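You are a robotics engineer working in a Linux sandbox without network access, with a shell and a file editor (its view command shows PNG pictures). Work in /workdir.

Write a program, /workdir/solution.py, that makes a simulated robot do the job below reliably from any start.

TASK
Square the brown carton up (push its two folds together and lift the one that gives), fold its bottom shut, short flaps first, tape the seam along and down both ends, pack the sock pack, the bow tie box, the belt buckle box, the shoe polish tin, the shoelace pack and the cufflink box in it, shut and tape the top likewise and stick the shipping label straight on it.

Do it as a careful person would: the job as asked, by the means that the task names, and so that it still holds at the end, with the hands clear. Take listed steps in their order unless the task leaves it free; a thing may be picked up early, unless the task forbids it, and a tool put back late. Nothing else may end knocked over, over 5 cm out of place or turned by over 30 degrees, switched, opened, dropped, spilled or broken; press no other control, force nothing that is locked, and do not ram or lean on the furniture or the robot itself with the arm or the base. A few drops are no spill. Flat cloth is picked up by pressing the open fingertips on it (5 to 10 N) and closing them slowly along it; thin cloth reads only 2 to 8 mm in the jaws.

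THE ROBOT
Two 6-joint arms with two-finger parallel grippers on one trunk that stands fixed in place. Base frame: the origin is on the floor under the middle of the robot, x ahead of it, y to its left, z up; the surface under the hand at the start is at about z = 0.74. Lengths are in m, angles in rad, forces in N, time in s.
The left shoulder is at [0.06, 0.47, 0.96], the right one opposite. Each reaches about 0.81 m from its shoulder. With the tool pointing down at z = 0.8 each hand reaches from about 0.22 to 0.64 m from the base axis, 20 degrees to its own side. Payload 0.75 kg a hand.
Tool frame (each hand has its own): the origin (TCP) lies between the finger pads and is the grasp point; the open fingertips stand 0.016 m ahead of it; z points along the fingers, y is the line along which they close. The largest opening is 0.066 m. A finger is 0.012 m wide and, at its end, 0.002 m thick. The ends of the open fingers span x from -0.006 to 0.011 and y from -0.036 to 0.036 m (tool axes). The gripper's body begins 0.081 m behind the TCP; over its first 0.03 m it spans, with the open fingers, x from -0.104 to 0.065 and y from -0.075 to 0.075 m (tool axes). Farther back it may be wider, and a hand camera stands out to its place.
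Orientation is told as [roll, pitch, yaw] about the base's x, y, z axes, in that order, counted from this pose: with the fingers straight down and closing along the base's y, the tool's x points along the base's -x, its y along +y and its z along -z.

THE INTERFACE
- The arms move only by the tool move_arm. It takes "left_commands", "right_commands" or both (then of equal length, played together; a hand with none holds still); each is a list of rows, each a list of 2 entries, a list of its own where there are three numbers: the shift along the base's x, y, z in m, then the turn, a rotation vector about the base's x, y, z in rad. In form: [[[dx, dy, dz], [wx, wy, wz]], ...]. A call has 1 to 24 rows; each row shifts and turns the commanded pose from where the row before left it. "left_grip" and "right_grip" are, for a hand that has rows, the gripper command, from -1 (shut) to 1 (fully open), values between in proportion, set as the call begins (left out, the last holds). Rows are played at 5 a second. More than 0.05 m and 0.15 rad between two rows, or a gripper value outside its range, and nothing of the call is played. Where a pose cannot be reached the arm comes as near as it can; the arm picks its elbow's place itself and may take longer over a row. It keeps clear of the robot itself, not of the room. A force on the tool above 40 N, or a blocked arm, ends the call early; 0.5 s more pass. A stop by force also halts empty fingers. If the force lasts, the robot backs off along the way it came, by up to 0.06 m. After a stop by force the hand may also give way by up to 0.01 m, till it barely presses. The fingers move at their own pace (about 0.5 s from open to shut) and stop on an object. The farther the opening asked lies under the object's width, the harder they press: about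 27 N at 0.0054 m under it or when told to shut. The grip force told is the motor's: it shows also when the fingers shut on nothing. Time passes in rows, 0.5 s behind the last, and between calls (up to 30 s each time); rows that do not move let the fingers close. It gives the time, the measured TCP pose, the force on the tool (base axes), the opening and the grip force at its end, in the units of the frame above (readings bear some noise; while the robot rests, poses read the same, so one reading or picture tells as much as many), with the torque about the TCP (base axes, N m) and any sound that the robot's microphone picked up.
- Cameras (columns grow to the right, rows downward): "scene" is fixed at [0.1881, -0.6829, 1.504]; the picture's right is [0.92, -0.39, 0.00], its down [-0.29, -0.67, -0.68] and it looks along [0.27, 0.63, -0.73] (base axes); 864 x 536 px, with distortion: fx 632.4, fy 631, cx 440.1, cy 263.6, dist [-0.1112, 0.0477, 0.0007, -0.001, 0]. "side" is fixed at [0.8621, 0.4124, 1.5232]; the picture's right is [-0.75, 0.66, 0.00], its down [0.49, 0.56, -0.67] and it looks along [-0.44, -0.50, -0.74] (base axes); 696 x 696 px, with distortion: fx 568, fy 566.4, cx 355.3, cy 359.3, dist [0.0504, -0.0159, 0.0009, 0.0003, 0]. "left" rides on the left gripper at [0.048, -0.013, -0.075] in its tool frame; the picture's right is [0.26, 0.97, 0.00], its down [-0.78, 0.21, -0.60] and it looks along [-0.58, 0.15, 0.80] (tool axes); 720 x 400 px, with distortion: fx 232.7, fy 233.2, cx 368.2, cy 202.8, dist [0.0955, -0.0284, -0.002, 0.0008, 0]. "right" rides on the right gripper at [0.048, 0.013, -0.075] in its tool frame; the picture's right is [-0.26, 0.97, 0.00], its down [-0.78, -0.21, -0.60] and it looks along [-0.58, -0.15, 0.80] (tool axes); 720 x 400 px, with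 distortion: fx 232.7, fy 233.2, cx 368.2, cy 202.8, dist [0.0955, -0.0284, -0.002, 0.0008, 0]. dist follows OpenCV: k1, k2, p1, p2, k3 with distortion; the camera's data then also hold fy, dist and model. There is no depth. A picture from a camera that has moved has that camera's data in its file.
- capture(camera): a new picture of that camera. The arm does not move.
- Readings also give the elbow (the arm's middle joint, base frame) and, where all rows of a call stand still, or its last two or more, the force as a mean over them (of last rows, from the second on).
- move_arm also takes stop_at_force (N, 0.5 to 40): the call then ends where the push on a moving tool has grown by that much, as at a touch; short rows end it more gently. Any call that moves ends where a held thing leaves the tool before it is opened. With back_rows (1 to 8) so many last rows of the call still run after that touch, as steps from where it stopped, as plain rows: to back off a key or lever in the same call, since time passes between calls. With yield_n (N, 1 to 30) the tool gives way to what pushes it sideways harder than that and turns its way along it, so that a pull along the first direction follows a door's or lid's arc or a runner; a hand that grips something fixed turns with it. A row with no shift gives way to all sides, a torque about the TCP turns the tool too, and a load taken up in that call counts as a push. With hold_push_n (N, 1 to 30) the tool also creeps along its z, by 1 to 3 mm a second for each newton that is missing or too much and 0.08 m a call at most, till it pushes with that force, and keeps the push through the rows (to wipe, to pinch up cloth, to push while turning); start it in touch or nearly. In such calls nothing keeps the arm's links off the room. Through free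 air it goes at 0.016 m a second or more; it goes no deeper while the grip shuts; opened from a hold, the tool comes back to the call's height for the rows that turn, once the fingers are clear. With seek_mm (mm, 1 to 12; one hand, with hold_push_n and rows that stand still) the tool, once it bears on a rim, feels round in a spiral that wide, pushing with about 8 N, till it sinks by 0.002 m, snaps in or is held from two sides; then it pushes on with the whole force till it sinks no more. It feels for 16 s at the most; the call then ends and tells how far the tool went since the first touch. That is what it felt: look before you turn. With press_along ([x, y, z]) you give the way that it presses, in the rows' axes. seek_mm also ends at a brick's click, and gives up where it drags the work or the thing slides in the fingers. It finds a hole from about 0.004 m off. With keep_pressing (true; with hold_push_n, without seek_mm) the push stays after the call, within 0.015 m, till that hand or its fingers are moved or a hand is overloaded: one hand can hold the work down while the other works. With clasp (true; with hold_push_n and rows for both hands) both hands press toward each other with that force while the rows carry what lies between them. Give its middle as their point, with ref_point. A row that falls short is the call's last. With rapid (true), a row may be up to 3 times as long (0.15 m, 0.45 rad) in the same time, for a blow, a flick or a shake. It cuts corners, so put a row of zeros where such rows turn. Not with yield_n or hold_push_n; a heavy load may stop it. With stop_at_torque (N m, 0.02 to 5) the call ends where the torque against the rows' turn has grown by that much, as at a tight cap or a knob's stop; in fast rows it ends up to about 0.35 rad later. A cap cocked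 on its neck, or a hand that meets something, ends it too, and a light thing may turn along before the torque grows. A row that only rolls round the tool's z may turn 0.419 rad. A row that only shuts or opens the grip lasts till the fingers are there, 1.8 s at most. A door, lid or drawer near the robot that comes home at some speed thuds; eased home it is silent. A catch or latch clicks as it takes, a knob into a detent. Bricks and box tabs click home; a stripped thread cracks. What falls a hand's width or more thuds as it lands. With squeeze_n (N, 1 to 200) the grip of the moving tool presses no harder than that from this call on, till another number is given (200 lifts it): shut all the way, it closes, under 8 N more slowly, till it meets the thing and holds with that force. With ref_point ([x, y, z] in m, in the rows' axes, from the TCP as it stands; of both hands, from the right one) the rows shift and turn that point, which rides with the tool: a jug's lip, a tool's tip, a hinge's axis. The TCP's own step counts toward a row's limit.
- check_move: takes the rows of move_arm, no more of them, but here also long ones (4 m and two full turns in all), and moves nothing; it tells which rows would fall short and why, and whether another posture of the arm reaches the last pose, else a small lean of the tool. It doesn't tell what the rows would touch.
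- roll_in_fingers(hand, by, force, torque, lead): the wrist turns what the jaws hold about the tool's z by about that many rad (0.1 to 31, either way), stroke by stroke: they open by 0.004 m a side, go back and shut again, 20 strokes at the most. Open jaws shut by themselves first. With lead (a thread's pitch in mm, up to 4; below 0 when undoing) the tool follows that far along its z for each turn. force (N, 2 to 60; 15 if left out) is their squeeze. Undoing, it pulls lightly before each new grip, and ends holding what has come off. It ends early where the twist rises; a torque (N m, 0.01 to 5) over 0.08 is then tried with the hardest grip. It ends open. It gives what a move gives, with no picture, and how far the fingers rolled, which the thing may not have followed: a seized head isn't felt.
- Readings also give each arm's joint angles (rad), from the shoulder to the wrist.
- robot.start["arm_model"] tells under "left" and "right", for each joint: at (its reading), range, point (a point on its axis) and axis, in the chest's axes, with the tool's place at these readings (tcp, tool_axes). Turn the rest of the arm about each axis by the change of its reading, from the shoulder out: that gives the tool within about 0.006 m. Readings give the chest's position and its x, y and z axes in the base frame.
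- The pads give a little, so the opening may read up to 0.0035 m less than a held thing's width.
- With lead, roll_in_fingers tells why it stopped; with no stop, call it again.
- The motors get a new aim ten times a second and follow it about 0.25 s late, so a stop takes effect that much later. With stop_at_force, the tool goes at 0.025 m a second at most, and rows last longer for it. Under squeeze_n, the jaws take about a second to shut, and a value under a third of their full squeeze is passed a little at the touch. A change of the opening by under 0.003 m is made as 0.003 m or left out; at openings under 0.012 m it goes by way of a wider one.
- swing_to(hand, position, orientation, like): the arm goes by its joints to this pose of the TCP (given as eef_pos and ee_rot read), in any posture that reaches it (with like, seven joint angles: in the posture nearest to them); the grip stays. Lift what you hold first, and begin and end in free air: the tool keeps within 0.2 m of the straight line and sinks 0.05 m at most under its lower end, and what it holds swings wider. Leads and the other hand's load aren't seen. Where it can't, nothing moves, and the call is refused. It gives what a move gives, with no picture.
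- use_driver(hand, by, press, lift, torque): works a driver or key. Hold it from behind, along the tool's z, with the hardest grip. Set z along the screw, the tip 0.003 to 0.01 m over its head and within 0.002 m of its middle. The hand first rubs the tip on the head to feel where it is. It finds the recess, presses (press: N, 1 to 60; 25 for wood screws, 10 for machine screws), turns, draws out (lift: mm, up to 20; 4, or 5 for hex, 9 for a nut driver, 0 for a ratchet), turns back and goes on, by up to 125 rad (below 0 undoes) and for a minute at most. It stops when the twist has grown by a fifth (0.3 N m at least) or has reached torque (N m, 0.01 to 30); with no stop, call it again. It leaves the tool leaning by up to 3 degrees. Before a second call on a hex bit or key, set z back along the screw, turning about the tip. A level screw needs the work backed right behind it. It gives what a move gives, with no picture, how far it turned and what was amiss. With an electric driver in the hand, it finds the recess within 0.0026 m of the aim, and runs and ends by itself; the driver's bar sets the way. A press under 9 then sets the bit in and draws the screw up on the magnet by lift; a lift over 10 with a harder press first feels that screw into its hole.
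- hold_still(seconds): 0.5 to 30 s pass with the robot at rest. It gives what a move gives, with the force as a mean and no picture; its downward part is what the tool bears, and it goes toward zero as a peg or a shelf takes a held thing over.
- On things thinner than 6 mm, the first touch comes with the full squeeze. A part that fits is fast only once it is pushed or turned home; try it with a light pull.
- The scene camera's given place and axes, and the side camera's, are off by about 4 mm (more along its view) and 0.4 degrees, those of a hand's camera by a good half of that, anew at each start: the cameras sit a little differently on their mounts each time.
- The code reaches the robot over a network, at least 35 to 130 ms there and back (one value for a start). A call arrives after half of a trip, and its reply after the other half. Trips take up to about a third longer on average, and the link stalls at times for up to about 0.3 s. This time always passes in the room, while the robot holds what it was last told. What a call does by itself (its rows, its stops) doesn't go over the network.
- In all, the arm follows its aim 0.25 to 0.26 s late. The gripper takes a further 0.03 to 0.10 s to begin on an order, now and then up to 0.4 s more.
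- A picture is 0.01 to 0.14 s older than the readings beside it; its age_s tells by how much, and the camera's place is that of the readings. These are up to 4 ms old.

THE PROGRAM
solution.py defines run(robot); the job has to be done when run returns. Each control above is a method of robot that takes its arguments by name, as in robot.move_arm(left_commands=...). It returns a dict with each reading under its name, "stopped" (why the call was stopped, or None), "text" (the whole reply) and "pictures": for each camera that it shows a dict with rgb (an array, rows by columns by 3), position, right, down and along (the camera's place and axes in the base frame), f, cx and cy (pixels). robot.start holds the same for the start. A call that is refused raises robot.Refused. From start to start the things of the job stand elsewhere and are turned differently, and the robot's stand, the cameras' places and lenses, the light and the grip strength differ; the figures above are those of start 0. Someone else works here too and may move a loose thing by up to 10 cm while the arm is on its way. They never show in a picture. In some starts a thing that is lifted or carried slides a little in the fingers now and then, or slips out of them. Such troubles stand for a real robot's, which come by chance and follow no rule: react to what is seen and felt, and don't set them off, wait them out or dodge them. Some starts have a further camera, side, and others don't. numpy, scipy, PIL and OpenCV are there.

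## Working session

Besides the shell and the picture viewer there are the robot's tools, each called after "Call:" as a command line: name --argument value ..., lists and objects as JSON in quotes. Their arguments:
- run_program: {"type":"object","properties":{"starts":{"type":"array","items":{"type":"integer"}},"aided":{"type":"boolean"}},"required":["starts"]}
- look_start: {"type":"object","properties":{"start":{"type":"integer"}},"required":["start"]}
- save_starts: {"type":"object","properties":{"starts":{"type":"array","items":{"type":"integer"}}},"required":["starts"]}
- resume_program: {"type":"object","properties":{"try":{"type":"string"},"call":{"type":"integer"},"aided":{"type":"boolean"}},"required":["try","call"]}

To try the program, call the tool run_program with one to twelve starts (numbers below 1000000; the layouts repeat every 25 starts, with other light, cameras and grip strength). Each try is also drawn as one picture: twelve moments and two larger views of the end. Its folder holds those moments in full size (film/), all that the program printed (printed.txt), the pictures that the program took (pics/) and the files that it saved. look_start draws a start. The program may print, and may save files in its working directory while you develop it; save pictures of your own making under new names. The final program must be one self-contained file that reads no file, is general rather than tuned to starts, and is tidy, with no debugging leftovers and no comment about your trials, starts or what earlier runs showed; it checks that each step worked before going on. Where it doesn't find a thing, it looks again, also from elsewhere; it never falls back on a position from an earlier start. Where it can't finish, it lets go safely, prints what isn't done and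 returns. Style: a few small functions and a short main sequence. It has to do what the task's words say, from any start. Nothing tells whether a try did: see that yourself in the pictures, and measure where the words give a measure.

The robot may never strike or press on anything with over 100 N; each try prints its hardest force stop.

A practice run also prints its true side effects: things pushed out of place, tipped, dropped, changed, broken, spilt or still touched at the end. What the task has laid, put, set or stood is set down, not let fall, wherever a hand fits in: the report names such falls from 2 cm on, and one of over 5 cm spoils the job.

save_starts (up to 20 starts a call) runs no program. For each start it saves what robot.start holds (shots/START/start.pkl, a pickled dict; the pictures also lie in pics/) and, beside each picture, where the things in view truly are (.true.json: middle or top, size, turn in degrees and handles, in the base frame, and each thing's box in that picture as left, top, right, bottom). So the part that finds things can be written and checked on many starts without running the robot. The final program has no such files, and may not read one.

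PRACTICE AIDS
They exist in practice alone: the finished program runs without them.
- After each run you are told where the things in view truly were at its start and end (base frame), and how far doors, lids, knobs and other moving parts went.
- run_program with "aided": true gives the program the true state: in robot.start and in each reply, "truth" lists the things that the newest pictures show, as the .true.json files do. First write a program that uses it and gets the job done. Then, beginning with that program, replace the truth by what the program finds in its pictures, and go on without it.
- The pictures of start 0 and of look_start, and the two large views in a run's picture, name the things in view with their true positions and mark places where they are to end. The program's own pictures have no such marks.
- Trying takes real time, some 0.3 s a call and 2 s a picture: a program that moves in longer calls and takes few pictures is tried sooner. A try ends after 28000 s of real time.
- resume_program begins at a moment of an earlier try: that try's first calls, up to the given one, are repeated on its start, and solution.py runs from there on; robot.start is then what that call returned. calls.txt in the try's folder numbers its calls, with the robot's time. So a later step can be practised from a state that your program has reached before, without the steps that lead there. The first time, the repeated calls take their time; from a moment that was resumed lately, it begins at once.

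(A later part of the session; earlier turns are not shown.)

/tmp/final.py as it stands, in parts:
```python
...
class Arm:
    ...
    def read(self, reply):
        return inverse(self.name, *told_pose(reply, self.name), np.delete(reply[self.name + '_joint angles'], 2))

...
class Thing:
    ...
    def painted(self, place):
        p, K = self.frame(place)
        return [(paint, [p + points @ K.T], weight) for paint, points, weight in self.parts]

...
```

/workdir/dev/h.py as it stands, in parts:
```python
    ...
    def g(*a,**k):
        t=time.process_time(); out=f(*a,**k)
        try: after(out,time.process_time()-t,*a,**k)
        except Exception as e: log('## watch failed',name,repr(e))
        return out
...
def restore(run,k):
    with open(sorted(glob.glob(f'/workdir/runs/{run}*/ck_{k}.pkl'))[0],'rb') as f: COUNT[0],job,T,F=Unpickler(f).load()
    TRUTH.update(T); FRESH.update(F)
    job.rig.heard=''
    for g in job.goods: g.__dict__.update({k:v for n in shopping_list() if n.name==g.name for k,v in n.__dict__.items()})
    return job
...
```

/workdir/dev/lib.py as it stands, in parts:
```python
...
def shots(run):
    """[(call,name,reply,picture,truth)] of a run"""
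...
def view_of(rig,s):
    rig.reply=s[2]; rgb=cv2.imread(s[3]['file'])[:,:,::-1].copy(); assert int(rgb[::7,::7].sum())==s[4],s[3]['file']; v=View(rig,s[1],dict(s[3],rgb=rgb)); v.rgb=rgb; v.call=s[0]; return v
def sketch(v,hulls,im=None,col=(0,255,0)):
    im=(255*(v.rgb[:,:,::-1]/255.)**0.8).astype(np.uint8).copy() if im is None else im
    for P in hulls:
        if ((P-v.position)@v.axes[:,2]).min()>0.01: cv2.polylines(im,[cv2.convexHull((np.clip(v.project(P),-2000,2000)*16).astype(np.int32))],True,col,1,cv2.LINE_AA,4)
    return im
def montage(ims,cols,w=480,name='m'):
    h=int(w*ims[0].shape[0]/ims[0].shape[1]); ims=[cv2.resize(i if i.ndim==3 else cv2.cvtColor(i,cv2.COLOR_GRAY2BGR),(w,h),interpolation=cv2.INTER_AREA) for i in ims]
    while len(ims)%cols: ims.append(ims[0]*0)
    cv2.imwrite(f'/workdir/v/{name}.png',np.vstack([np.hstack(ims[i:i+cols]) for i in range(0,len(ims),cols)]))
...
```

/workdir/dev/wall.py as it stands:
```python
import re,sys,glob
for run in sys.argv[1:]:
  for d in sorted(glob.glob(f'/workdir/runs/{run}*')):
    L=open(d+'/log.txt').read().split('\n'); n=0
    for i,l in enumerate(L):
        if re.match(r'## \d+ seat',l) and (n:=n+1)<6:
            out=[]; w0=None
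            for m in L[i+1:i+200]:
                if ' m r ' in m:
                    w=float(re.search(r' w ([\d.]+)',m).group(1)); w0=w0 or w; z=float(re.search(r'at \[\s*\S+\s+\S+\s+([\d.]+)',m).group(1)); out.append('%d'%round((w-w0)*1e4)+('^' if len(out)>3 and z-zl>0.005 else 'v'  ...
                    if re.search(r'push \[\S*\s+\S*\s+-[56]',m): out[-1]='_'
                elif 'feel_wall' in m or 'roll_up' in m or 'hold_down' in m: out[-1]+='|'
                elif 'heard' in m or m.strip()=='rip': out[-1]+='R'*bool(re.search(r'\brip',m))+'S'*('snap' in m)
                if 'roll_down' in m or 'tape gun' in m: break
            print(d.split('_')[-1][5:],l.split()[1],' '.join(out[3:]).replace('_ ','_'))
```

```bash
cd /workdir && ./rows 086_start59 1141 1149 q; ./rows 086_start59 1228 1244 q; cat > /tmp/t5.py <<'E'
exec(open('/workdir/dev/lib.py').read())
job=restore('086_start59',11); S=shots('086_start59'); S=[s for s in S if s[0] in (1140,1149,1243,1254)]; print([(s[0],s[1]) for s in S])
for s in S:
    print([ (t['name'],t.get('centre'),t.get('yaw'),t.get('tilt')) for t in s[5] if 'gun' in t['name']])
V=[view_of(job.rig,s) for s in S]; g=job.gun; print(g.home,job.edge)
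montage([sketch(v,[h for p in g.painted(g.home) for h in p[1]]) for v in V],2,720)
E
python3 /tmp/t5.py
```

```text
1141 capture scene
## 1141 tape gun True .64 .5s [.628 -.692 6.108] ERR [-9 -1] 1
1142 m r at [.535 -.701 .831] err [-4 0 5] w .053 q [-.56 .52 1.97 2.22 .4 .64] F [-8.7, 3.2, 3.1]
1143 m r at [.535 -.701 .769] err [-5 1 3] w .053 q [-.53 .65 1.81 1.34 .24 1.53] F [-7.6, 3.8, 4.9]
1144 m r at [.54 -.701 .765] err [1 1 -1] w .053 q [-.52 .67 1.79 1.32 .23 1.55] F [-8.0, 4.0, 4.6]
1145 m r at [.54 -.702 .765] err [1 0 -1] w .0218 q [-.52 .67 1.79 1.29 .22 1.57] F [-6.2, 2.0, 4.1]
1146 m r at [.542 -.701 .84] err [0 0 0] w .0 q [-.56 .52 1.97 2.25 .44 .6] F [-2.9, 1.4, -.3]
 !! 1146 ['stopped in row 6 (right hand): the held thing left the tool; the commanded pose is now the measured one']
1147 m r at [.542 -.699 .843] err [1 1 3] w .0526 q [-.56 .51 1.97 2.23 .44 .63] F [-.7, 1.9, -5.1]
1148 m r at [.543 -.703 .839] err [3 -1 13] w .0526 q [-.56 .52 1.95 2.23 .41 .64] F [-8.3, 4.1, 3.3]
1149 capture right
1228 m l at [.399 -.037 .866] err [-1 -2 0] push [0. 0. -9.] w .0 q [.87 .73 1.19 .45 .84 -1.66] F [-8.9, 8.0, 17.4]
1229 m r at [.063 .02 .96] err [20 -1 1] w .0218 q [1.95 .65 1.43 -1.16 1.61 .85] F [.6, 13.9, -7.6]
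 !! 1229 ['heard: snap']
1230 m l at [.397 -.036 .917] err [-2 1 1] w .0 q [.87 .67 1.13 .4 .95 -1.59] F [.8, -.6, -4.5]
1231 m l at [.493 .583 1.032] err [357 -177 0] w .0 q [-.32 -.03 1.81 .19 .81 -.73] F [8.0, 3.8, 1.9]
1232 m l at [.135 .756 1.033] err [-2 -4 2] w .0 q [-1.3 -.62 2.36 -.01 .7 0.] F [1.4, 5.1, 2.3]
1233 m r at [.124 -.022 .995] err [9 -3 6] w .0218 q [1.67 .46 1.3 -.57 1.67 .47] F [-1.2, -1.2, -4.3]
1234 m r at [.434 -.401 1.291] err [-2 0 0] w .0218 q [-.3 -.35 1.89 1.67 1.14 .4] F [8.4, -2.3, 1.1]
1235 m r at [.538 -.559 1.132] err [0 0 0] w .0 q [-.48 -.02 1.98 1.85 .88 .55] F [1.3, -.1, -1.9]
 !! 1235 ['heard: thud, thud', 'stopped in row 8 (right hand): the held thing left the tool; the commanded pose is now the measured one']
1236 s r at [.546 -.581 1.102] err [-3 1 7] w .0 q [-.5 .04 2.01 1.94 .85 .53] F [1.6, -2.2, 4.2]
1237 m r at [.531 -.683 .889] err [0 0 8] w .0 q [-.59 .43 2.1 2.39 .72 .38] F [2.8, -1.0, 3.8]
1238 m r at [.54 -.702 .866] err [2 0 10] w .0 q [-.57 .47 2.02 2.42 .54 .47] F [-7.4, 5.1, 2.7]
1239 m r at [.54 -.703 .779] err [2 0 9] w .0 q [-.52 .64 1.81 1.43 .23 1.45] F [-8.0, 4.0, 4.7]
1240 m r at [.537 -.701 .765] err [-1 1 1] w .0 q [-.52 .67 1.8 1.35 .22 1.52] F [-7.1, 3.5, 4.9]
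1241 m r at [.537 -.701 .765] err [-1 1 1] w .0526 q [-.52 .67 1.8 1.36 .22 1.52] F [-1.2, .0, 1.1]
1242 m r at [.537 -.7 .828] err [-1 2 2] w .0526 q [-.55 .53 1.97 2.26 .4 .61] F [8.0, -4.7, -5.8]
1243 capture right
1244 capture scene
## 1244 tape gun False -.55 .5s [.626 -.693 6.1] ERR [-61 -64] -97
[(1140, 'right'), (1149, 'right'), (1243, 'right')]
[('blue tape gun', [0.595, -0.692, 0.769], -11.0, 0)]
[('blue tape gun', [0.587, -0.69, 0.769], -8.0, 0)]
[('blue tape gun', [0.646, -0.63, 0.767], 86.0, 176)]
[ 0.626 -0.693  6.1  ] 0.28
```

```bash
cd /workdir && grep '^##' runs/086_start62/log.txt | cut -c1-190 | sed -n '/STEP 5/,/seat/p' | grep -v tape_gaps; grep -B2 -A3 'moved True' runs/086_start62/log.txt | grep '^##' | cut -c1-190; ./rows 086_start62 1250 1256; python3 dev/wall.py 086 | cut -c1-210
```

```text
## STEP 5 tape the bottom at call 483 928s
## 492 hold_down True 0s
## 495 box 131114 U 0.72 2s [ 0.381 -0.076] 57.4 c89 [90 93 90 94] ERR [ 0 -7  0] -0.6 | ([0.333, -0.142, 0.879], -32.0, 90) wall 89 bot 90 93 90 97 top 2 0 -0 .
## 495 moved False
## 499 tape gun True 0.70 0.4s [ 0.565 -0.543  0.199] ERR [-7 -9] 1
## 508 seat [ 0.3   -0.003 -0.013] 0.20
## 951 box 0 U 0.07 2s [ 0.383 -0.077] 55.3 c91 [-13   2 -17   3] ERR [ 6 10  1] -0.7 | ([0.426, -0.015, 0.795], -34.0, 90) wall 89 bot 90 90 90 90 top -18 1 -16 -0
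## 951 box 22581 U 0.91 1s [ 0.38  -0.095] 55.6 c91 [-13   2 -17   3] ERR [ 2 -8  1] -0.4 | ([0.426, -0.015, 0.795], -34.0, 90) wall 89 bot 90 90 90 90 top -18 1 -16 -0
## 951 moved True
1250 m l at [.287 -.065 1.006] err [8 22 -19] w .0003 F [4.9, -1.4, .7]
1251 m l at [.28 -.086 1.027] err [1 1 2] w .0003 F [3.0, -1.3, -.3]
1252 !! refused swing_to it found no way there; nothing moved
1253 m l at [.317 -.095 1.092] err [-47 -20 -31] w .0003 F [2.6, -5.1, -2.6]
 !! 1253 ["left hand out of reach, approached as far as the arm can: row 13 (row 13: the arm can't take that pose from this posture; short by .007 m a
1254 !! refused swing_to it found no way there; nothing moved
1255 m l at [.366 -.07 1.048] err [-2 10 18] w .0003 F [-3.4, 8.4, -1.5]
1256 s l at [.367 -.073 1.016] err [-5 1 -1] w .0003 F [.1, -2.3, 3.6]
101 300 0 0 0 3| 9| 12 12^R 12^R 12^ 12^ 12^R 12^ 9^ 0^R 0 0 ___R __R _R __R _R _R| _R _R __R __R| 0 0 0v 6R 6 6v 6v 9vR 12v 12
101 810 0 0 0 0 3R| 6| 9^ 12^RS 12^R 12^ 12^ 15^R 15^ 0^ 0 0 0 _R __R _R _R __R _R _R _R| _R __R _R __R| 0 0 0v 3R 6 6vR 9vR 9v 9vRS 12^
52 476 0 0 0 0 3| 3 6| 11^R 11^ 11^ 11 11^ 11vR 11v 11^ 11^ 13^R 13^ 13^ 13^R 13 8^R 0 0 0 ___R _R ___R _R __R| _R _R __R __R| 0 0 0v 3R 3 3vR 3v 3vR 3v 3 6v 6
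52 1049 0 0 0 0 3R| 3 6| 8^RS 8^ 8^R 8^ 11^ 11^R 11^ 3^ 0^ 0v 0 _R __R ___R _R __R _| _R __R _R __R| 0 0 0v 0R 0 3v 3vR 3v 3vR 3v 6vRS 6
53 435 -3 -3 0| 2 11| 9^R 9^ 11^R 11^ 11^ 11^R 11^ 4^ 0 0 0 _R __R _R _R __R _R _R _R| _R __R __R _R| 11 0 0v 6 11vR 11 11 11v 11v 11^
53 938 0 0 3| 5 9R| 14^RS 14^ 14^ 14^R 14^ 14^ 14R 7^ 3^ 3 3 _R __R __R __R _R _R _R| _R __R _R _R _| 3 0 0v 9R 19v 19v 19 16
56 487 0 0 0 0 6|| 6 6^R 6^ 6^ 6^ 10vR 10v 10^ 10^ 10^ 10^R 10^ 13^R 13^ 13^ 0^R 0 0 ___R _R _R _R ___R _R| _R __R __R _R| 6 6 0v 10R 10 10vR 10v 13v 10^
56 1000 0 0 0 0RS 6|| 6^RS 6^ 6^R 6^ 10^R 10^ 10^ 6^ 0^ 0 0 _R __R _R _R __R _R _R _R| _R __R _R __R| 0 0 0v 3R 3 3v 3v 3vR 6v 6vRS 6^
57 447 0 0 0 2 8|| 11^R 11 11^R 11^ 11^ 11^ 11 11^ 0^ 0 0 _R __R _R _R _R _R __R _R| _R __R __R _| 14 11 0vR 14vR 14 14 14 14v 14v 14^
57 927 0 0 2 2 14R|| 14^RS 14^ 14^R 14^ 14^ 14^R 14^ 8^R 2 0 0 ___R _R _R _R _R __R _R| _R __R __R _R| 8 0 0v 14R 14v 14 14 14vRS 14v 11^
59 604 0 0 0 4R| 12| 12^ 12 12^R 12^ 12^R 12^ 12^ 8^ 0^ 0 0 _R __R __R _R __R __R|R __R __R __R| 8 0 0v 12R 12 16vR 16 16 12
59 1170 0 0 0 0 12RS|| 12^RS 12^ 12^ 12^ 12^ 12R 12^ 4^R 0^ 0 0 ___R __R __R __R _R| _R _R __R _R _| 0 0 0v 4R 12 16v 16 16vR 16v
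62 508 0 0 0 0 5| 7 10 12| 12^R 15^ 15 30^R 30^ 30 30^ 7^ 0^ 0 0 _R __R _______S| ______| 0 0^ 0v 0v 5^ 2v 2 2v 2v 2v 2v 2^
62 653 0 0 0 0 12|| 10^R 10^ 10^ 10^R 10^ 10^R 10^ 10^ 5^ 5R 0 ___R __R __R __R _| __R ___R _R| 10 0 0v 10vR 12 12R 15v 15v 15^
62 1131 0 0 0 0 7| 7 12R| 12^RS 12^ 12^R 12^ 15^R 15^ 15 7^ -3^ -3 -3 _R __R _R __R _R __R _| _R __R _R __R| 0 -3 -3v 10v 10R 10 10R 10 10vRS 10^
63 469 0 0 0 2 2 6| 11| 11^R 11^ 11^R 11 11^ 13^R 13^ 11^ 0^ 0R 0 ___R _R _R _R __R _R _| _R __R __R _R| 4 0 -3v 9R 11v 11vR 11 11 11^
63 958 0 0 0 2 4R| 6| 11^RS 11^ 11^R 11^ 11^ 11^ 11^ 2^R 0^ -3 -3 ___R _R _R ___R __R| _R __R __R _R| 4 -3 -3v 6vR 11v 11v 11 11 11^
92 372 0 0 2 3| 7| 9^R 11^ 11^R 11 11^ 13^R 13^ 9^ 2^ 2 2 _R __R _R _R _R __R _R _R| _R __R _R __R| 7 2 0v 5vR 11 13vR 13 13v 13^
92 861 0 0 0 2 5R| 13RS| 13^RS 13^ 13^ 13^ 13^R 13^ 13^ 0^R 2^ 2v 2 ___R _R _R _R _R __R _R| _R _R __R _R _| 2 0 0v 5vR 15v 13v 13 13 13v
92 1004 0 0 0 2 11RS|| 13^RS 13^R 13^ 13^ 13^R 13^ 13^ 0^ 0^ 0v 0 _R __R _R _R _R _R __R _R| _R _R __R _R _| 2 2 0v 5vR 15 15v 15 15R 15v
93 372 0 0 0 0 1 5|| 10^R 10^ 12^R 12^ 12^ 12^R 12^ 10^ 0^R 0v 0 ___R _R _R _R __R _R _R| _R __R _R __R| 0 0 0v 5R 6 6vR 6v 8vR 8v 10v 10
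93 874 0 0 0 1 3RS| 5| 12^RS 12^ 12^R 12^ 12^R 12^ 12^ 6^ 0^ 0 0 _R __R _R _R __R _R _R _R| _R __R _R __R| 0 0 0v 1vR 3 3v 3 5 5vR 5v 5RS
95 346 0 0 0 0 6| 9 12 12| 12^R 12^ 16^R 19^ 22^R 22 22 19^ 0^ 0 0 _R __R __R _R _R __R _R| _R __R __R _R| 9 6 0v 12R 16 16 16 16v 16^
95 840 0 0 0 3| 9 9 15R| 15^RS 15^ 15^R 15^ 15^R 15^ 15^ 6^ 0^ 0 0 _R __R __R ___R __R| _R __R _R __R| 0 0 0v 15vR 19 19 19 19v
98 455 0 0 0 0 6|| 6R 9^ 9^R 9^ 9^ 9^R 9^ 9^R 0^ 0v 0 ___R _R _R __R _R _R _R| _R __R _R __R| 0 0 0v 6R 6vR 9v 12R 15v 15
98 967 0 0 0 0R 6RS|| 9^RS 9^ 9^R 9^ 12^R 12^ 12^ 12^R 0 0 0 ___R _R _R _R _R __R _R| _R __R _R _R _| 0 0 0v 3R 3 3vR 3v 3v 6vR 6vRS 6
```

```bash
cd /workdir && ls && wc -l src/*.py && cat mk sm final.py | head -150
```

```text
__pycache__
aside
dev
dry
final.py
lg
ls2
mk
pics
rows
runs
shots
sm
solution.py
src
start0
sub.py
v
   45 src/a_geometry.py
  153 src/b_arm.py
   86 src/c_plan.py
  143 src/d_vision.py
  108 src/e_things.py
   91 src/f_survey.py
  189 src/g_goods.py
  133 src/h_square.py
   70 src/i_flaps.py
  151 src/j_tape.py
   57 src/k_label.py
   28 src/z_main.py
 1254 total
#!/bin/bash
# mk [STOP] [RUN STEP]: dev build; EXP=file appends an experiment
cd /workdir; R=None; [ -n "$2" ] && R="('$2',$3)"
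{ cat src/*.py; echo "RESUME=$R; STOP=${1:-99}; SNAP='$SNAP'"; cat dev/h.py $EXP; } > solution.py; python3 -m py_compile solution.py
#!/bin/bash
# sm RUN: terse summary per try
cd /workdir; for d in runs/$1*; do echo "== $d G=$(python3 - <<P
import pickle
f=open('$d/shots.pkl','rb'); g=0
try:
    while 1: r=pickle.load(f)[2]; g=max(g,r['right_grip_force'])
except EOFError: print(g)
P
)"; python3 - $d/log.txt <<'P'
import sys,re
out=[]
for l in open(sys.argv[1]):
    l=l.rstrip()
    if m:=re.match(r'## STEP (\d+).* at call (\d+)',l): out.append(f'[{m[1]}@{m[2]}]')
    elif m:=re.match(r'## TROUBLE (\d+) \w+\((.*)\) (.*)',l): out.append(f'\n  T{m[1]} {m[2][:60]} {">".join(x for x in m[3].split(">") if x not in ("do","g","run"))[-50:]}\n ')
    elif m:=re.match(r'## (\d+) (gives|fold|roll_up|roll_down|hold_down|set_down|is_packed) False',l): out.append(f'{m[2]}!{m[1]}')
    elif m:=re.match(r'## (\d+) (moved|pass_over|free_up|slide|put_aside) True',l): out.append(m[2][:2].upper())
    elif m:=re.match(r'## (\d+) (tape_gaps) (\d+)',l): out.append('g'+m[3])
    elif m:=re.match(r'## (\d+) label_skew (\S{1,4})',l): out.append('skew'+m[2])
    elif m:=re.match(r'## (\d+) seat \[ ?(\S{4})',l): out.append('seat'+m[2])
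    elif m:=re.match(r'## (\d+) (.*) False \d\.\d\d',l): out.append(f'lost:{m[2][:5]}{m[1]}')
    elif m:=re.match(r'\s+!! (\d+) (.*)',l):
        for k,n in (('40 N','F40'),('blocked','blk'),('left the tool','slip'),('robot.s body','body'),('out of reach','oor'),('thud','thud'),('leant','leant'),('snap','snap')):
            if re.search(k,m[2]): out.append(n+(m[1] if n!='snap' else '')); break
    elif 'refused' in l: out.append('ref')
s=' '+' '.join(out); s=re.sub(r'( ref)+',' ref',s); print(s[:1100])
P
done
"""Build the tidy, self-contained solution.py from src/."""
import ast,glob,io,re,sys,textwrap,tokenize
WIDTH=118; P=ast._Precedence
class Un(ast._Unparser):
    def visit_Return(s,n):
        if n.value: s.set_precedence(P.TUPLE,n.value)
        super().visit_Return(n)
    def visit_Assign(s,n): s.set_precedence(P.TUPLE,n.value); super().visit_Assign(n)
    def visit_Yield(s,n):
        with s.require_parens(P.YIELD,n): s.write('yield '); s.set_precedence(P.TUPLE,n.value); s.traverse(n.value)
    def visit_BoolOp(s,n):
        op=s.boolops[n.op.__class__.__name__]; prec=s.boolop_precedence[op]
        def each(v): s.set_precedence(P.NOT,v); s.traverse(v)
        with s.require_parens(prec,n): s.interleave(lambda:s.write(f' {op} '),each,n.values)
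    def visit_Call(s,n):
        if len(n.args)==1 and not n.keywords and isinstance(n.args[0],ast.GeneratorExp): s.set_precedence(P.ATOM,n.func); s.traverse(n.func); s.traverse(n.args[0])
        else: super().visit_Call(n)
    def visit_Starred(s,n): s.write('*'); s.set_precedence(P.ATOM,n.value); s.traverse(n.value)
    def visit_Constant(s,n):
        if isinstance(n.value,float) and 'e' in repr(n.value): s.write(repr(n.value).replace('e-0','e-'))
        else: super().visit_Constant(n)
def code(n): return Un().visit(n)
TOKEN=re.compile(r'''f?'(?:[^'\\]|\\.)*'|f?"(?:[^"\\]|\\.)*"|\d+\.?\d*(?:e-?\d+)?j?|\w+|\*\*|//|[=!<>+\-*/|]=|\s+|.''')
RANK={'for':9,',':8,'if':7,'else':7,'or':6,'and':5,'<':4,'>':4,'<=':4,'>=':4,'==':4,'!=':4,'is':4,'|':3.5,'&':3.2,'+':3,'-':3,'*':2,'/':2,'@':2}
def scan(text):
    """Top-level break points (position, rank) and top-level bracket spans."""
    depth=0; breaks=[]; spans=[]; lam=False; target=False
    for m in TOKEN.finditer(text):
        t=m[0]; i=m.start()
        if t in '([{':
            if depth==0: start=i
            depth+=1
        elif t in ')]}':
            depth-=1
            if depth==0: spans.append((start,i))
        elif depth==0:
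            if t=='lambda': lam=True
            elif t==':' : lam=False
            elif t=='in': target=False
            elif t==',':
                if not lam and not target and text[i+1:i+2]==' ': breaks.append((i+1,8))
            elif t in RANK and i and text[i-1]==' ' and text[m.end():m.end()+1]==' ':
                breaks.append((i-1,9 if t=='if' and any(r==9 for _,r in breaks) else RANK[t])); target=target or t=='for'
    return breaks,spans
def inside(text,pad,end=''):
    """Lines for an expression or a list that stands within brackets."""
    if pad+len(text)+len(end)<=WIDTH: return [' '*pad+text+end]
    breaks,spans=scan(text)
    if not breaks: return bracket('',text,end,pad)
    top=max(r for _,r in breaks); cuts=[0]+[i for i,r in breaks if r==top]+[len(text)]; parts=[text[a:b].strip() for a,b in zip(cuts,cuts[1:])]; parts[-1]+=end; out=[]; open_=False
    for part in parts:
        if open_ and len(out[-1])+1+len(part)<=WIDTH and not (top==8 and len(part)>60): out[-1]+=' '+part; continue
        lead=re.match(r'(?:(?:for .*? in|if|else|or|and|is|[-+*/@|&<>=!]+) )?',part)[0]; tail=re.search(r',?$',part)[0]; core=part[len(lead):len(part)-len(tail)]
        if pad+len(part)<=WIDTH: lines=[' '*pad+part]
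        elif not lead and scan(core)[0] and max(b-a for a,b in scan(core)[1]+[(0,0)])<len(core)*0.6: lines=inside(core,pad,tail)
        else: lines=bracket(lead,core,tail,pad)
        out+=lines; open_=len(lines)==1
    return out
def bracket(head,text,end,pad):
    """Open up a pair of brackets of the text."""
    spans=[(a,b) for a,b in scan(text)[1] if b-a>1 and pad+len(head)+a<WIDTH and pad+len(text)-b+len(end)<=WIDTH]
    if not spans: return [' '*pad+head+'(']+inside(text,pad+4)+[' '*pad+')'+end] if scan(text)[0] else [' '*pad+head+text+end]
    a,b=max(spans,key=lambda span:span[1]-span[0]); return [' '*pad+head+text[:a+1]]+inside(text[a+1:b],pad+4)+[' '*pad+text[b:]+end]
def line(head,text,end,pad):
    if pad+len(head+text+end)<=WIDTH: return [' '*pad+head+text+end]
    breaks,spans=scan(text)
    if head and breaks and not head.startswith(('def','with')) and (max(b-a for a,b in spans+[(0,0)])<len(text)*0.7 or max(r for _,r in breaks)>=5): return [' '*pad+head+'(']+inside(text,pad+4)+[' '*pad+')'+end]
    return bracket(head,text,end,pad)
def doc(text,pad):
    paras=[' '.join(p.split()) for p in text.strip().split('\n\n')]
    if len(paras)==1 and pad+len(paras[0])+6<=WIDTH: return [' '*pad+'"""'+paras[0]+'"""']
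    paras[0]='"""'+paras[0]; out=[]
    for p in paras: out+=textwrap.wrap(p,WIDTH,initial_indent=' '*pad,subsequent_indent=' '*pad)+['']
    return out[:-1]+[' '*pad+'"""']
def block(body,pad):
    out=[]; gap=2 if pad==0 else 1; after_def=False
    def blank(n):
        while out and out[-1]=='': out.pop()
        if out: out.extend(['']*n)
    for k,n in enumerate(body):
        is_def=isinstance(n,(ast.FunctionDef,ast.ClassDef)); name=isinstance(n,ast.Assign) and getattr(n.targets[0],'id','')
        if is_def or after_def: blank(gap)
        after_def=is_def
        if name=='SECTION': blank(2); out+=[f'# --- {n.value.value} '.ljust(WIDTH,'-'),'']
        elif name=='NOTE': blank(2 if isinstance(body[k-1],(ast.FunctionDef,ast.ClassDef)) else 1); out+=textwrap.wrap(n.value.value,WIDTH,initial_indent='# ',subsequent_indent='# ')
        elif isinstance(n,ast.Expr) and isinstance(n.value,ast.Constant): out+=doc(n.value.value,pad)+['']*(pad==0)
        elif isinstance(n,ast.FunctionDef):
            text=code(n).split('\n')[0]; out+=line('def ',text[4:-1],':',pad)+block(n.body,pad+4)
        elif isinstance(n,ast.ClassDef):
            inner=block(n.body,pad+4); out+=[code(n).split('\n')[0]]
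            if ast.get_docstring(n) and len(n.body)>1 and not isinstance(n.body[1],ast.FunctionDef): d=len(doc(ast.get_docstring(n),pad+4)); inner.insert(d,'')
            out+=inner
        elif isinstance(n,(ast.If,ast.While,ast.For,ast.With)):
            word=None
            while True:
                text=code(n).split('\n')[0][:-1]; head=re.match(r'if |while |with |for .*? in ',text)[0]; out+=line(word or head,text[len(head):],':',pad)+block(n.body,pad+4); rest=getattr(n,'orelse',[])
                if isinstance(n,ast.If) and len(rest)==1 and isinstance(rest[0],ast.If): n=rest[0]; word='elif '; continue
                if rest: out+=[' '*pad+'else:']+block(rest,pad+4)
                break
        elif isinstance(n,ast.Try):
            out+=[' '*pad+'try:']+block(n.body,pad+4); assert not n.orelse and not n.finalbody
            for h in n.handlers: out+=[' '*pad+code(h).strip().split('\n')[0]]+block(h.body,pad+4)
        else:
            text=code(n); head=re.match(r'return |raise |yield ',text); head=head[0] if head else ''
            if isinstance(n,(ast.Assign,ast.AugAssign)): head=text[:len(text)-len(code(ast.Return(n.value))[7:])]
            if isinstance(n,ast.Import) and pad==0 and n.names[0].name=='cv2': blank(1)
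            out+=line(head,text[len(head):],'',pad)
    return out
tree=ast.parse(''.join(open(f).read() for f in sorted(glob.glob('/workdir/src/*.py'))))
for cls in [n for n in tree.body if isinstance(n,ast.ClassDef)]:
    for n in ast.walk(cls):
        if isinstance(n,ast.Name) and n.id=='s': n.id='self'
        if isinstance(n,ast.arg) and n.arg=='s': n.arg='self'
text='\n'.join(block(tree.body,0))+'\n'
def plain(t):
    t.body=[n for n in t.body if not (isinstance(n,ast.Assign) and getattr(n.targets[0],'id','') in ('SECTION','NOTE'))]
    for n in ast.walk(t):
```

```bash
cd /workdir && cat src/j_tape.py src/z_main.py
```

```text
SECTION='Taping'
ROLLER=0.011; END=LONG/2+BOARD; TAIL=0.053
class Seat:
    """How the gun sits in the right hand: turned about the line of the jaws, and slid along and across its handle.
    Points of the held gun are given from the middle of its roller."""
    def __init__(s,arm,slip=(0,0,0)):
        s.slip=np.array(slip); s.grip=np.array([-0.188+slip[1],0.034,-0.003+slip[2]]); s.M=ry(-rad(37)-slip[0])@DOWN@rz(np.pi); s.arm=arm
    def hand(s,p,G): return p+G@s.grip,G@s.M
    def in_tool(s,points): return (points-s.grip)@s.M
    def load(s):
        """Tell the arm what it now holds."""
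        spheres=np.array([[0,0,0,.03],[-.103,.059,0,.06],[-.045,.025,0,.035],[-.24,.034,0,.016],[-.285,.034,0,.016]])
        s.arm.held=np.column_stack([s.in_tool(spheres[:,:3]),spheres[:,3]]); s.arm.lever=s.in_tool(np.zeros(3)); s.arm.load=s.in_tool(np.array([-0.11,0.045,0])),3.0; return s
    def over(s,box,along,height,lean):
        """Hand pose that puts the roller there in the seam's plane, with the handle leant forward by some degrees."""
        return s.hand(*box.at(np.array([0,along,height+BOARD/2]),rx(-rad(lean))@np.column_stack([-Z,-Y,-X])))
def measure_seat(rig):
    """See how the gun hangs, with the left hand's camera looking at it along the seam."""
    views=[rig.shoot('scene'),rig.shoot('left')]; p,M=rig.at(rig.right)
    web=np.vstack([drum(Gun.roller,ROLLER+0.001,0.024),drum([0.04,-0.035,0.029],0.001,0.024)])
    def model(slip):
        seat=Seat(rig.right,slip); placed=[p+seat.in_tool(points-Gun.roller)@M.T for points in (Gun.handle,Gun.roll,web)]; return [(BLUE,placed[:1]),(CARD,placed[1:])]
    slip,_=match(views,model,[(turn,0,0.004) for turn in np.arange(-0.2,0.6,0.1)],[0.05,0.003,0.003])
    if agreement(views[1:],model(slip))[1]<0.3 or rig.width(rig.right)<0.012: raise Trouble('the tape gun has slipped from the hand')
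    return Seat(rig.right,slip).load()
def gun_way(arm,gun,place,heights):
    """Poses that hold the lying gun by its handle, nose up above the table, and the joints for the first of them."""
    p,K=gun.frame(place); p,M=Seat(arm).hand(p+K@gun.roller,K)
    for turn in rad([0,4,-4,7,-7,10,-10,14,-14]):
        way=[(p+Z*height,rz(turn)@rv(-4.5*max(height,0)*K@Y)@M) for height in heights]
        try: return way,posture(arm,way,lambda path:np.abs(path[:,[3,5]]).max()<2.92 and path[:,4].min()>0.16)
        except Unreachable: continue
    raise Unreachable('the tape gun is out of reach')
def take_gun(job):
    rig=job.rig; right=rig.right; gun=job.gun
    for _ in range(4):
        travel(rig,right,gun_way(right,gun,gun.place,(0.06,0,0.08))[1],job.around(),0.6)
        if job.look_for(gun,right)>0.015: continue
        way,q=gun_way(right,gun,gun.place,(0.06,0,0.08)); travel(rig,right,q,job.around())
        gun.home=gun.place if gun.home is None else gun.home; rig.go(0.01,right=way[1]); rig.settle(right)
        if 0.015<rig.grip(right,-1)<0.026 and Seat(right).load() and rig.go(0.012,right=way[2]) and rig.width(right)>0.015: return
        right.let_go(); rig.grip(right,0.6); rig.go(right=way[0])
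    raise Trouble('the tape gun could not be picked up')
def put_gun(job):
    """Lay the gun back where it was first taken from."""
    rig=job.rig; right=rig.right; gun=job.gun
    for _ in range(3):
        if not len(right.held): take_gun(job)
        way,q=gun_way(right,gun,gun.home,(0.09,0.004,-0.002,0.06)); Seat(right).load(); travel(rig,right,q,job.around(gun))
        rig.go(0.012,right=way[1]); right.let_go(); rig.go(0.01,right=way[2]); rig.grip(right,0.6); rig.go(right=way[3]); gun.place=gun.home; job.look_for(gun,right)
        if norm(gun.place[:2]-gun.home[:2])<0.03 and abs(wrap(gun.place[2]-gun.home[2]))<rad(15): return
    raise Trouble('the tape gun could not be put back')
def hold_pose(box,astride,height=0):
    """The left hand's pose that holds the long flaps down: astride the seam near its end, or beside the tape."""
    point,M=([0,0.08,0],tool([0,-1,-1],X)) if astride else ([0.045,0,0],attitude(170,-0.45,-0.35))
    return box.at(*poke(point+Z*(height+BOARD/2),Z,M))
def hold_down(job,astride):
    """Press the long flaps down with the left hand; tells whether they have come flat."""
    rig=job.rig; left=rig.left; box=job.box; top=0.075 if astride else 0.04; flat=hold_pose(box,astride)
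    travel(rig,left,[hold_pose(box,astride,top),flat],job.around(job.gun),1 if astride else -1)
    rig.servo(left=[(hold_pose(box,astride,height),-Z*astride*np.interp(height,[0,0.04,0.055],[13,7,0])) for height in np.arange(top-0.02,0,-0.015)])
    for force in (17,20,23) if astride else (9,):
        rig.servo(left=[(flat,-Z*force,Z)]*2)
        if left.give[2]<0.002: break
    box.flaps[::2]=90; return left.give[2]<0.006
def brace(rig,force):
    """Have the holding hand also push sideways, against the roller."""
    rig.left.push=force+Z*rig.left.push[2]; return rig.go(left=rig.left.pose())
def lift_hold(job): lift_off(job.rig,job.rig.left); job.park(job.rig.left)
def feel_wall(rig,at,ahead,reach,steps,width):
    """Reach on towards the far end wall, by some steps at the most, until it has pried the jaws to a width; returns the reach."""
    for _ in range(steps):
        if rig.width(rig.right)>=width: break
        reach+=0.004
        if not rig.servo(right=[(at(reach,-TAIL,-8),np.interp(reach+END,[-0.012,0],[0,4])*ahead)]): break
    return reach
def roll_up(rig,at,ahead):
    """Press the roller on the far end wall and roll up it, reaching further while no tape is heard to come off the roll, and
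    go on over the first half of the seam. A weak grip has to be pried further for that."""
    right=rig.right; shut=rig.width(right); pry=np.interp(rig.reply['right_grip_force'],[17,20,26],[0.0022,0.0015,0.0005]); brace(rig,-2*ahead); rig.heard=''
    touch=feel_wall(rig,at,ahead,-END-0.02,14,shut+0.00025); reach=feel_wall(rig,at,ahead,touch,3,shut+pry)
    for _ in range(3):
        for height in np.linspace(-TAIL,-0.013,6)[1:]:
            rips=rig.heard.count('rip')
            if not rig.servo(right=[(at(reach,height,-8),4*ahead)]): return False
            spare=shut+pry+0.001-rig.width(right); reach+=0.0015*(rig.heard.count('rip')==rips and spare>0)-0.003*(spare<-0.0005)
        if rig.heard.count('rip')>1: break
        rig.servo(right=[(at(reach,height,-8),4*ahead) for height in (-0.033,-TAIL)])
    else: return False
    steps=[(np.interp(height,[-0.01,0.007],[reach,touch+0.005]),height,np.interp(height,[0,0.012],[4,0])) for height in (-0.006,0.001,0.009,0.019)]
    if not rig.servo(right=[(at(along,height,-8),force*ahead) for along,height,force in steps]): return False
    right.relax(); rig.steer(right=[at(touch+0.011,0.019,-8)]*2); right.relax()
    return rig.servo(right=[(at(along,ROLLER,np.interp(along,[-0.12,0],[-8,0])),-6*Z,Z) for along in np.r_[touch+0.011,np.linspace(touch+0.011,0.03,9)]])
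def roll_down(job,at,ahead):
    """Roll along the rest of the seam while the holding hand changes its place, and down the near end wall, where the
    roller sinks as the jaws are pried."""
    rig=job.rig; right=rig.right; lift_hold(job); shut=rig.width(right)
    if not rig.servo(right=[(at(along,ROLLER,np.interp(along,[0.04,0.115],[0,63])),-5*Z,Z) for along in np.linspace(0.045,END-0.008,6)]): return False
    hold_down(job,False); right.bias=np.zeros(6)
    if not rig.servo(right=[(at(END+0.002,ROLLER,63),-3*Z),(at(END+0.012,0.008,63),NO_PUSH),(at(END+0.017,-0.004,63),NO_PUSH)]): return False
    right.bias=np.zeros(6); brace(rig,4*ahead)
    for height in (-0.004,-0.006,*np.linspace(-0.015,-TAIL,6)):
        if not rig.servo(right=[(at(END+ROLLER,height,63),-6*ahead,ahead)]): return False
        if height-17*(rig.width(right)-shut)<0.001-TAIL: break
    right.relax(); rig.go(0.012,right=raised(right,at(END+0.04,height,63),0)); return True
def tape_way(seat,box):
    """The hand's poses at the ends and the corners of a strip."""
    return [seat.over(box,*where) for where in ((-END-0.03,-0.02,-8),(-END-0.03,-TAIL,-8),(-END,0.019,-8),(0,ROLLER,0),(END+0.017,0,63),(END+ROLLER,-TAIL,63))]
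def can_tape(arm,box):
    """Whether the arm reaches all along a strip, even if the gun turns in the jaws as far as it can."""
    with contextlib.suppress(Unreachable): return posture(arm,tape_way(Seat(arm,(0.33,0,0)),box)) is not None
def lay_tape(job):
    """Roll one strip up the far end wall, along the seam and down the near end wall, and snap it off there."""
    rig=job.rig; right=rig.right; box=job.box; K=rz(box.place[2]); seat=Seat(right)
    def at(*where): return seat.over(box,*where)
    travel(rig,right,[at(-END-0.03,0.03,-8),*tape_way(seat,box)],job.around(job.gun))
    if not rig.left.in_step: raise Trouble('the hold on the flaps was lost')
    seat=measure_seat(rig)
    if not right.can_track(tape_way(seat,box)): raise Unreachable('the seam is out of reach')
    rig.steer(right=[at(-END-0.03,-0.02,-8),at(-END-0.03,-TAIL,-8),at(-END-0.02,-TAIL,-8)]); right.widest=rig.width(right)+0.005
    laid=roll_up(rig,at,K@Y) and roll_down(job,at,K@Y); right.widest=1; brace(rig,NO_PUSH)
    if not laid: lift_off(rig,right)
    p,M=right.pose(); rig.go(right=(p+K@[-0.11,0.01,0.02],M)); lift_hold(job)
def shows_tape(view,point,across,normal):
    """Whether a spot of a face is redder than the card on both its sides, as tape is even where it gleams."""
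    spots=point+np.outer([-0.052,0,0.052],across)
    if not view.sees(spots).all() or unit(view.position-point)@normal<0.15: return False
    patch=np.mgrid[-0.006:0.007:0.002,-0.004:0.005:0.002].reshape(2,-1).T@[across,np.cross(across,normal)]
    red,green,blue=np.log([[view.sample(channel,middle+patch).mean() for middle in spots] for channel in cv2.split(view.rgb+np.float32(2))]); brighter=red[1]-red[::2]
    on_card=(red-blue)[::2]>0.2+np.log(view.grey[0]/view.grey[2]); redder=(brighter-green[1]+green[::2]+np.minimum(brighter,0.1)>0.1)|(brighter-blue[1]+blue[::2]>0.5)
    return (on_card&redder).all()
def tape_gaps(box,views):
    """At how many points of the seam, and of the end walls below it, no view shows tape."""
    K=rz(box.place[2]); line=[(along,BOARD/2,Z) for along in np.linspace(-0.11,0.11,12)]+[(end*END,-depth,end*Y) for end in (-1,1) for depth in (0.012,0.031,0.046)]
    return sum(not any(shows_tape(view,box.at(np.array([0,along,height]))[0],K@X,K@normal) for view in views) for along,height,normal in line)
def taped(job):
    rig=job.rig; box=job.box; job.look_at_box(2,50); views=[rig.shoot('scene')]
    for arm,along,stands in ((rig.left,END,[(0.17,0,0.17,0)]),(rig.right,-END,[(0.05,-0.19,0.13,0)]),(rig.right,-0.03,SPYING),(rig.left,0.03,SPYING),(rig.right,-END,[(0.08,-0.17,0.19,0)])):
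        views+=look(rig,arm,box.at(np.array([0,along,-0.01]))[0],stands,job.around()); job.park(arm)
        if not tape_gaps(box,views): return True
    return False
def tape(job):
    for _ in range(3):
        bring_back(job,lambda box:can_tape(job.rig.right,box))
        if hold_down(job,True) and not job.box_moved():
            take_gun(job)
            if not job.rig.left.in_step: lift_off(job.rig,job.rig.left); hold_down(job,True)
            lay_tape(job); put_gun(job)
        else: lift_hold(job)
        if taped(job): return
    raise Trouble('the tape does not cover the seam and both ends')
SECTION='The job'
STEPS=[('find the things',survey),('square the carton',square),('stand it bottom up',stand_up),('spread the bottom flaps',set_up),('fold the bottom shut',shut_flaps),('tape the bottom',tape),
       ('lay it down',lay_down),('stand it top up',stand_up),('spread the top flaps',set_up),('pack the goods',pack),('fold the top shut',shut_flaps),('tape the top',tape),
       ('stick the label on',stick_label)]
def withdraw(job):
    """Lift the hands, put back whatever they hold, and take them away from the table."""
    rig=job.rig
    for arm in rig.arms.values():
        if rig.width(arm)<0.012: arm.let_go(); rig.grip(arm,max(arm.grip,-0.5))
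        lift_off(rig,arm)
    if job.carried: put_back(job)
    job.park(rig.left)
    if len(rig.right.held): put_gun(job)
    job.park(rig.right)
def do(job,step):
    """Do a step; if it meets trouble, take the hands away, look afresh and try it again."""
    for _ in range(3):
        try: return step(job)
        except (Trouble,job.rig.robot.Refused):
            withdraw(job)
            if job.box: job.look_at_box(10,30)
    step(job)
def run(robot):
    job=Job(robot)
    for done,(_,step) in enumerate(STEPS):
        try: do(job,step)
        except Exception as trouble: print(f'Stopped because {trouble}. Not done:',', '.join(name for name,_ in STEPS[done:])); break
    with contextlib.suppress(Trouble,robot.Refused): withdraw(job)
```

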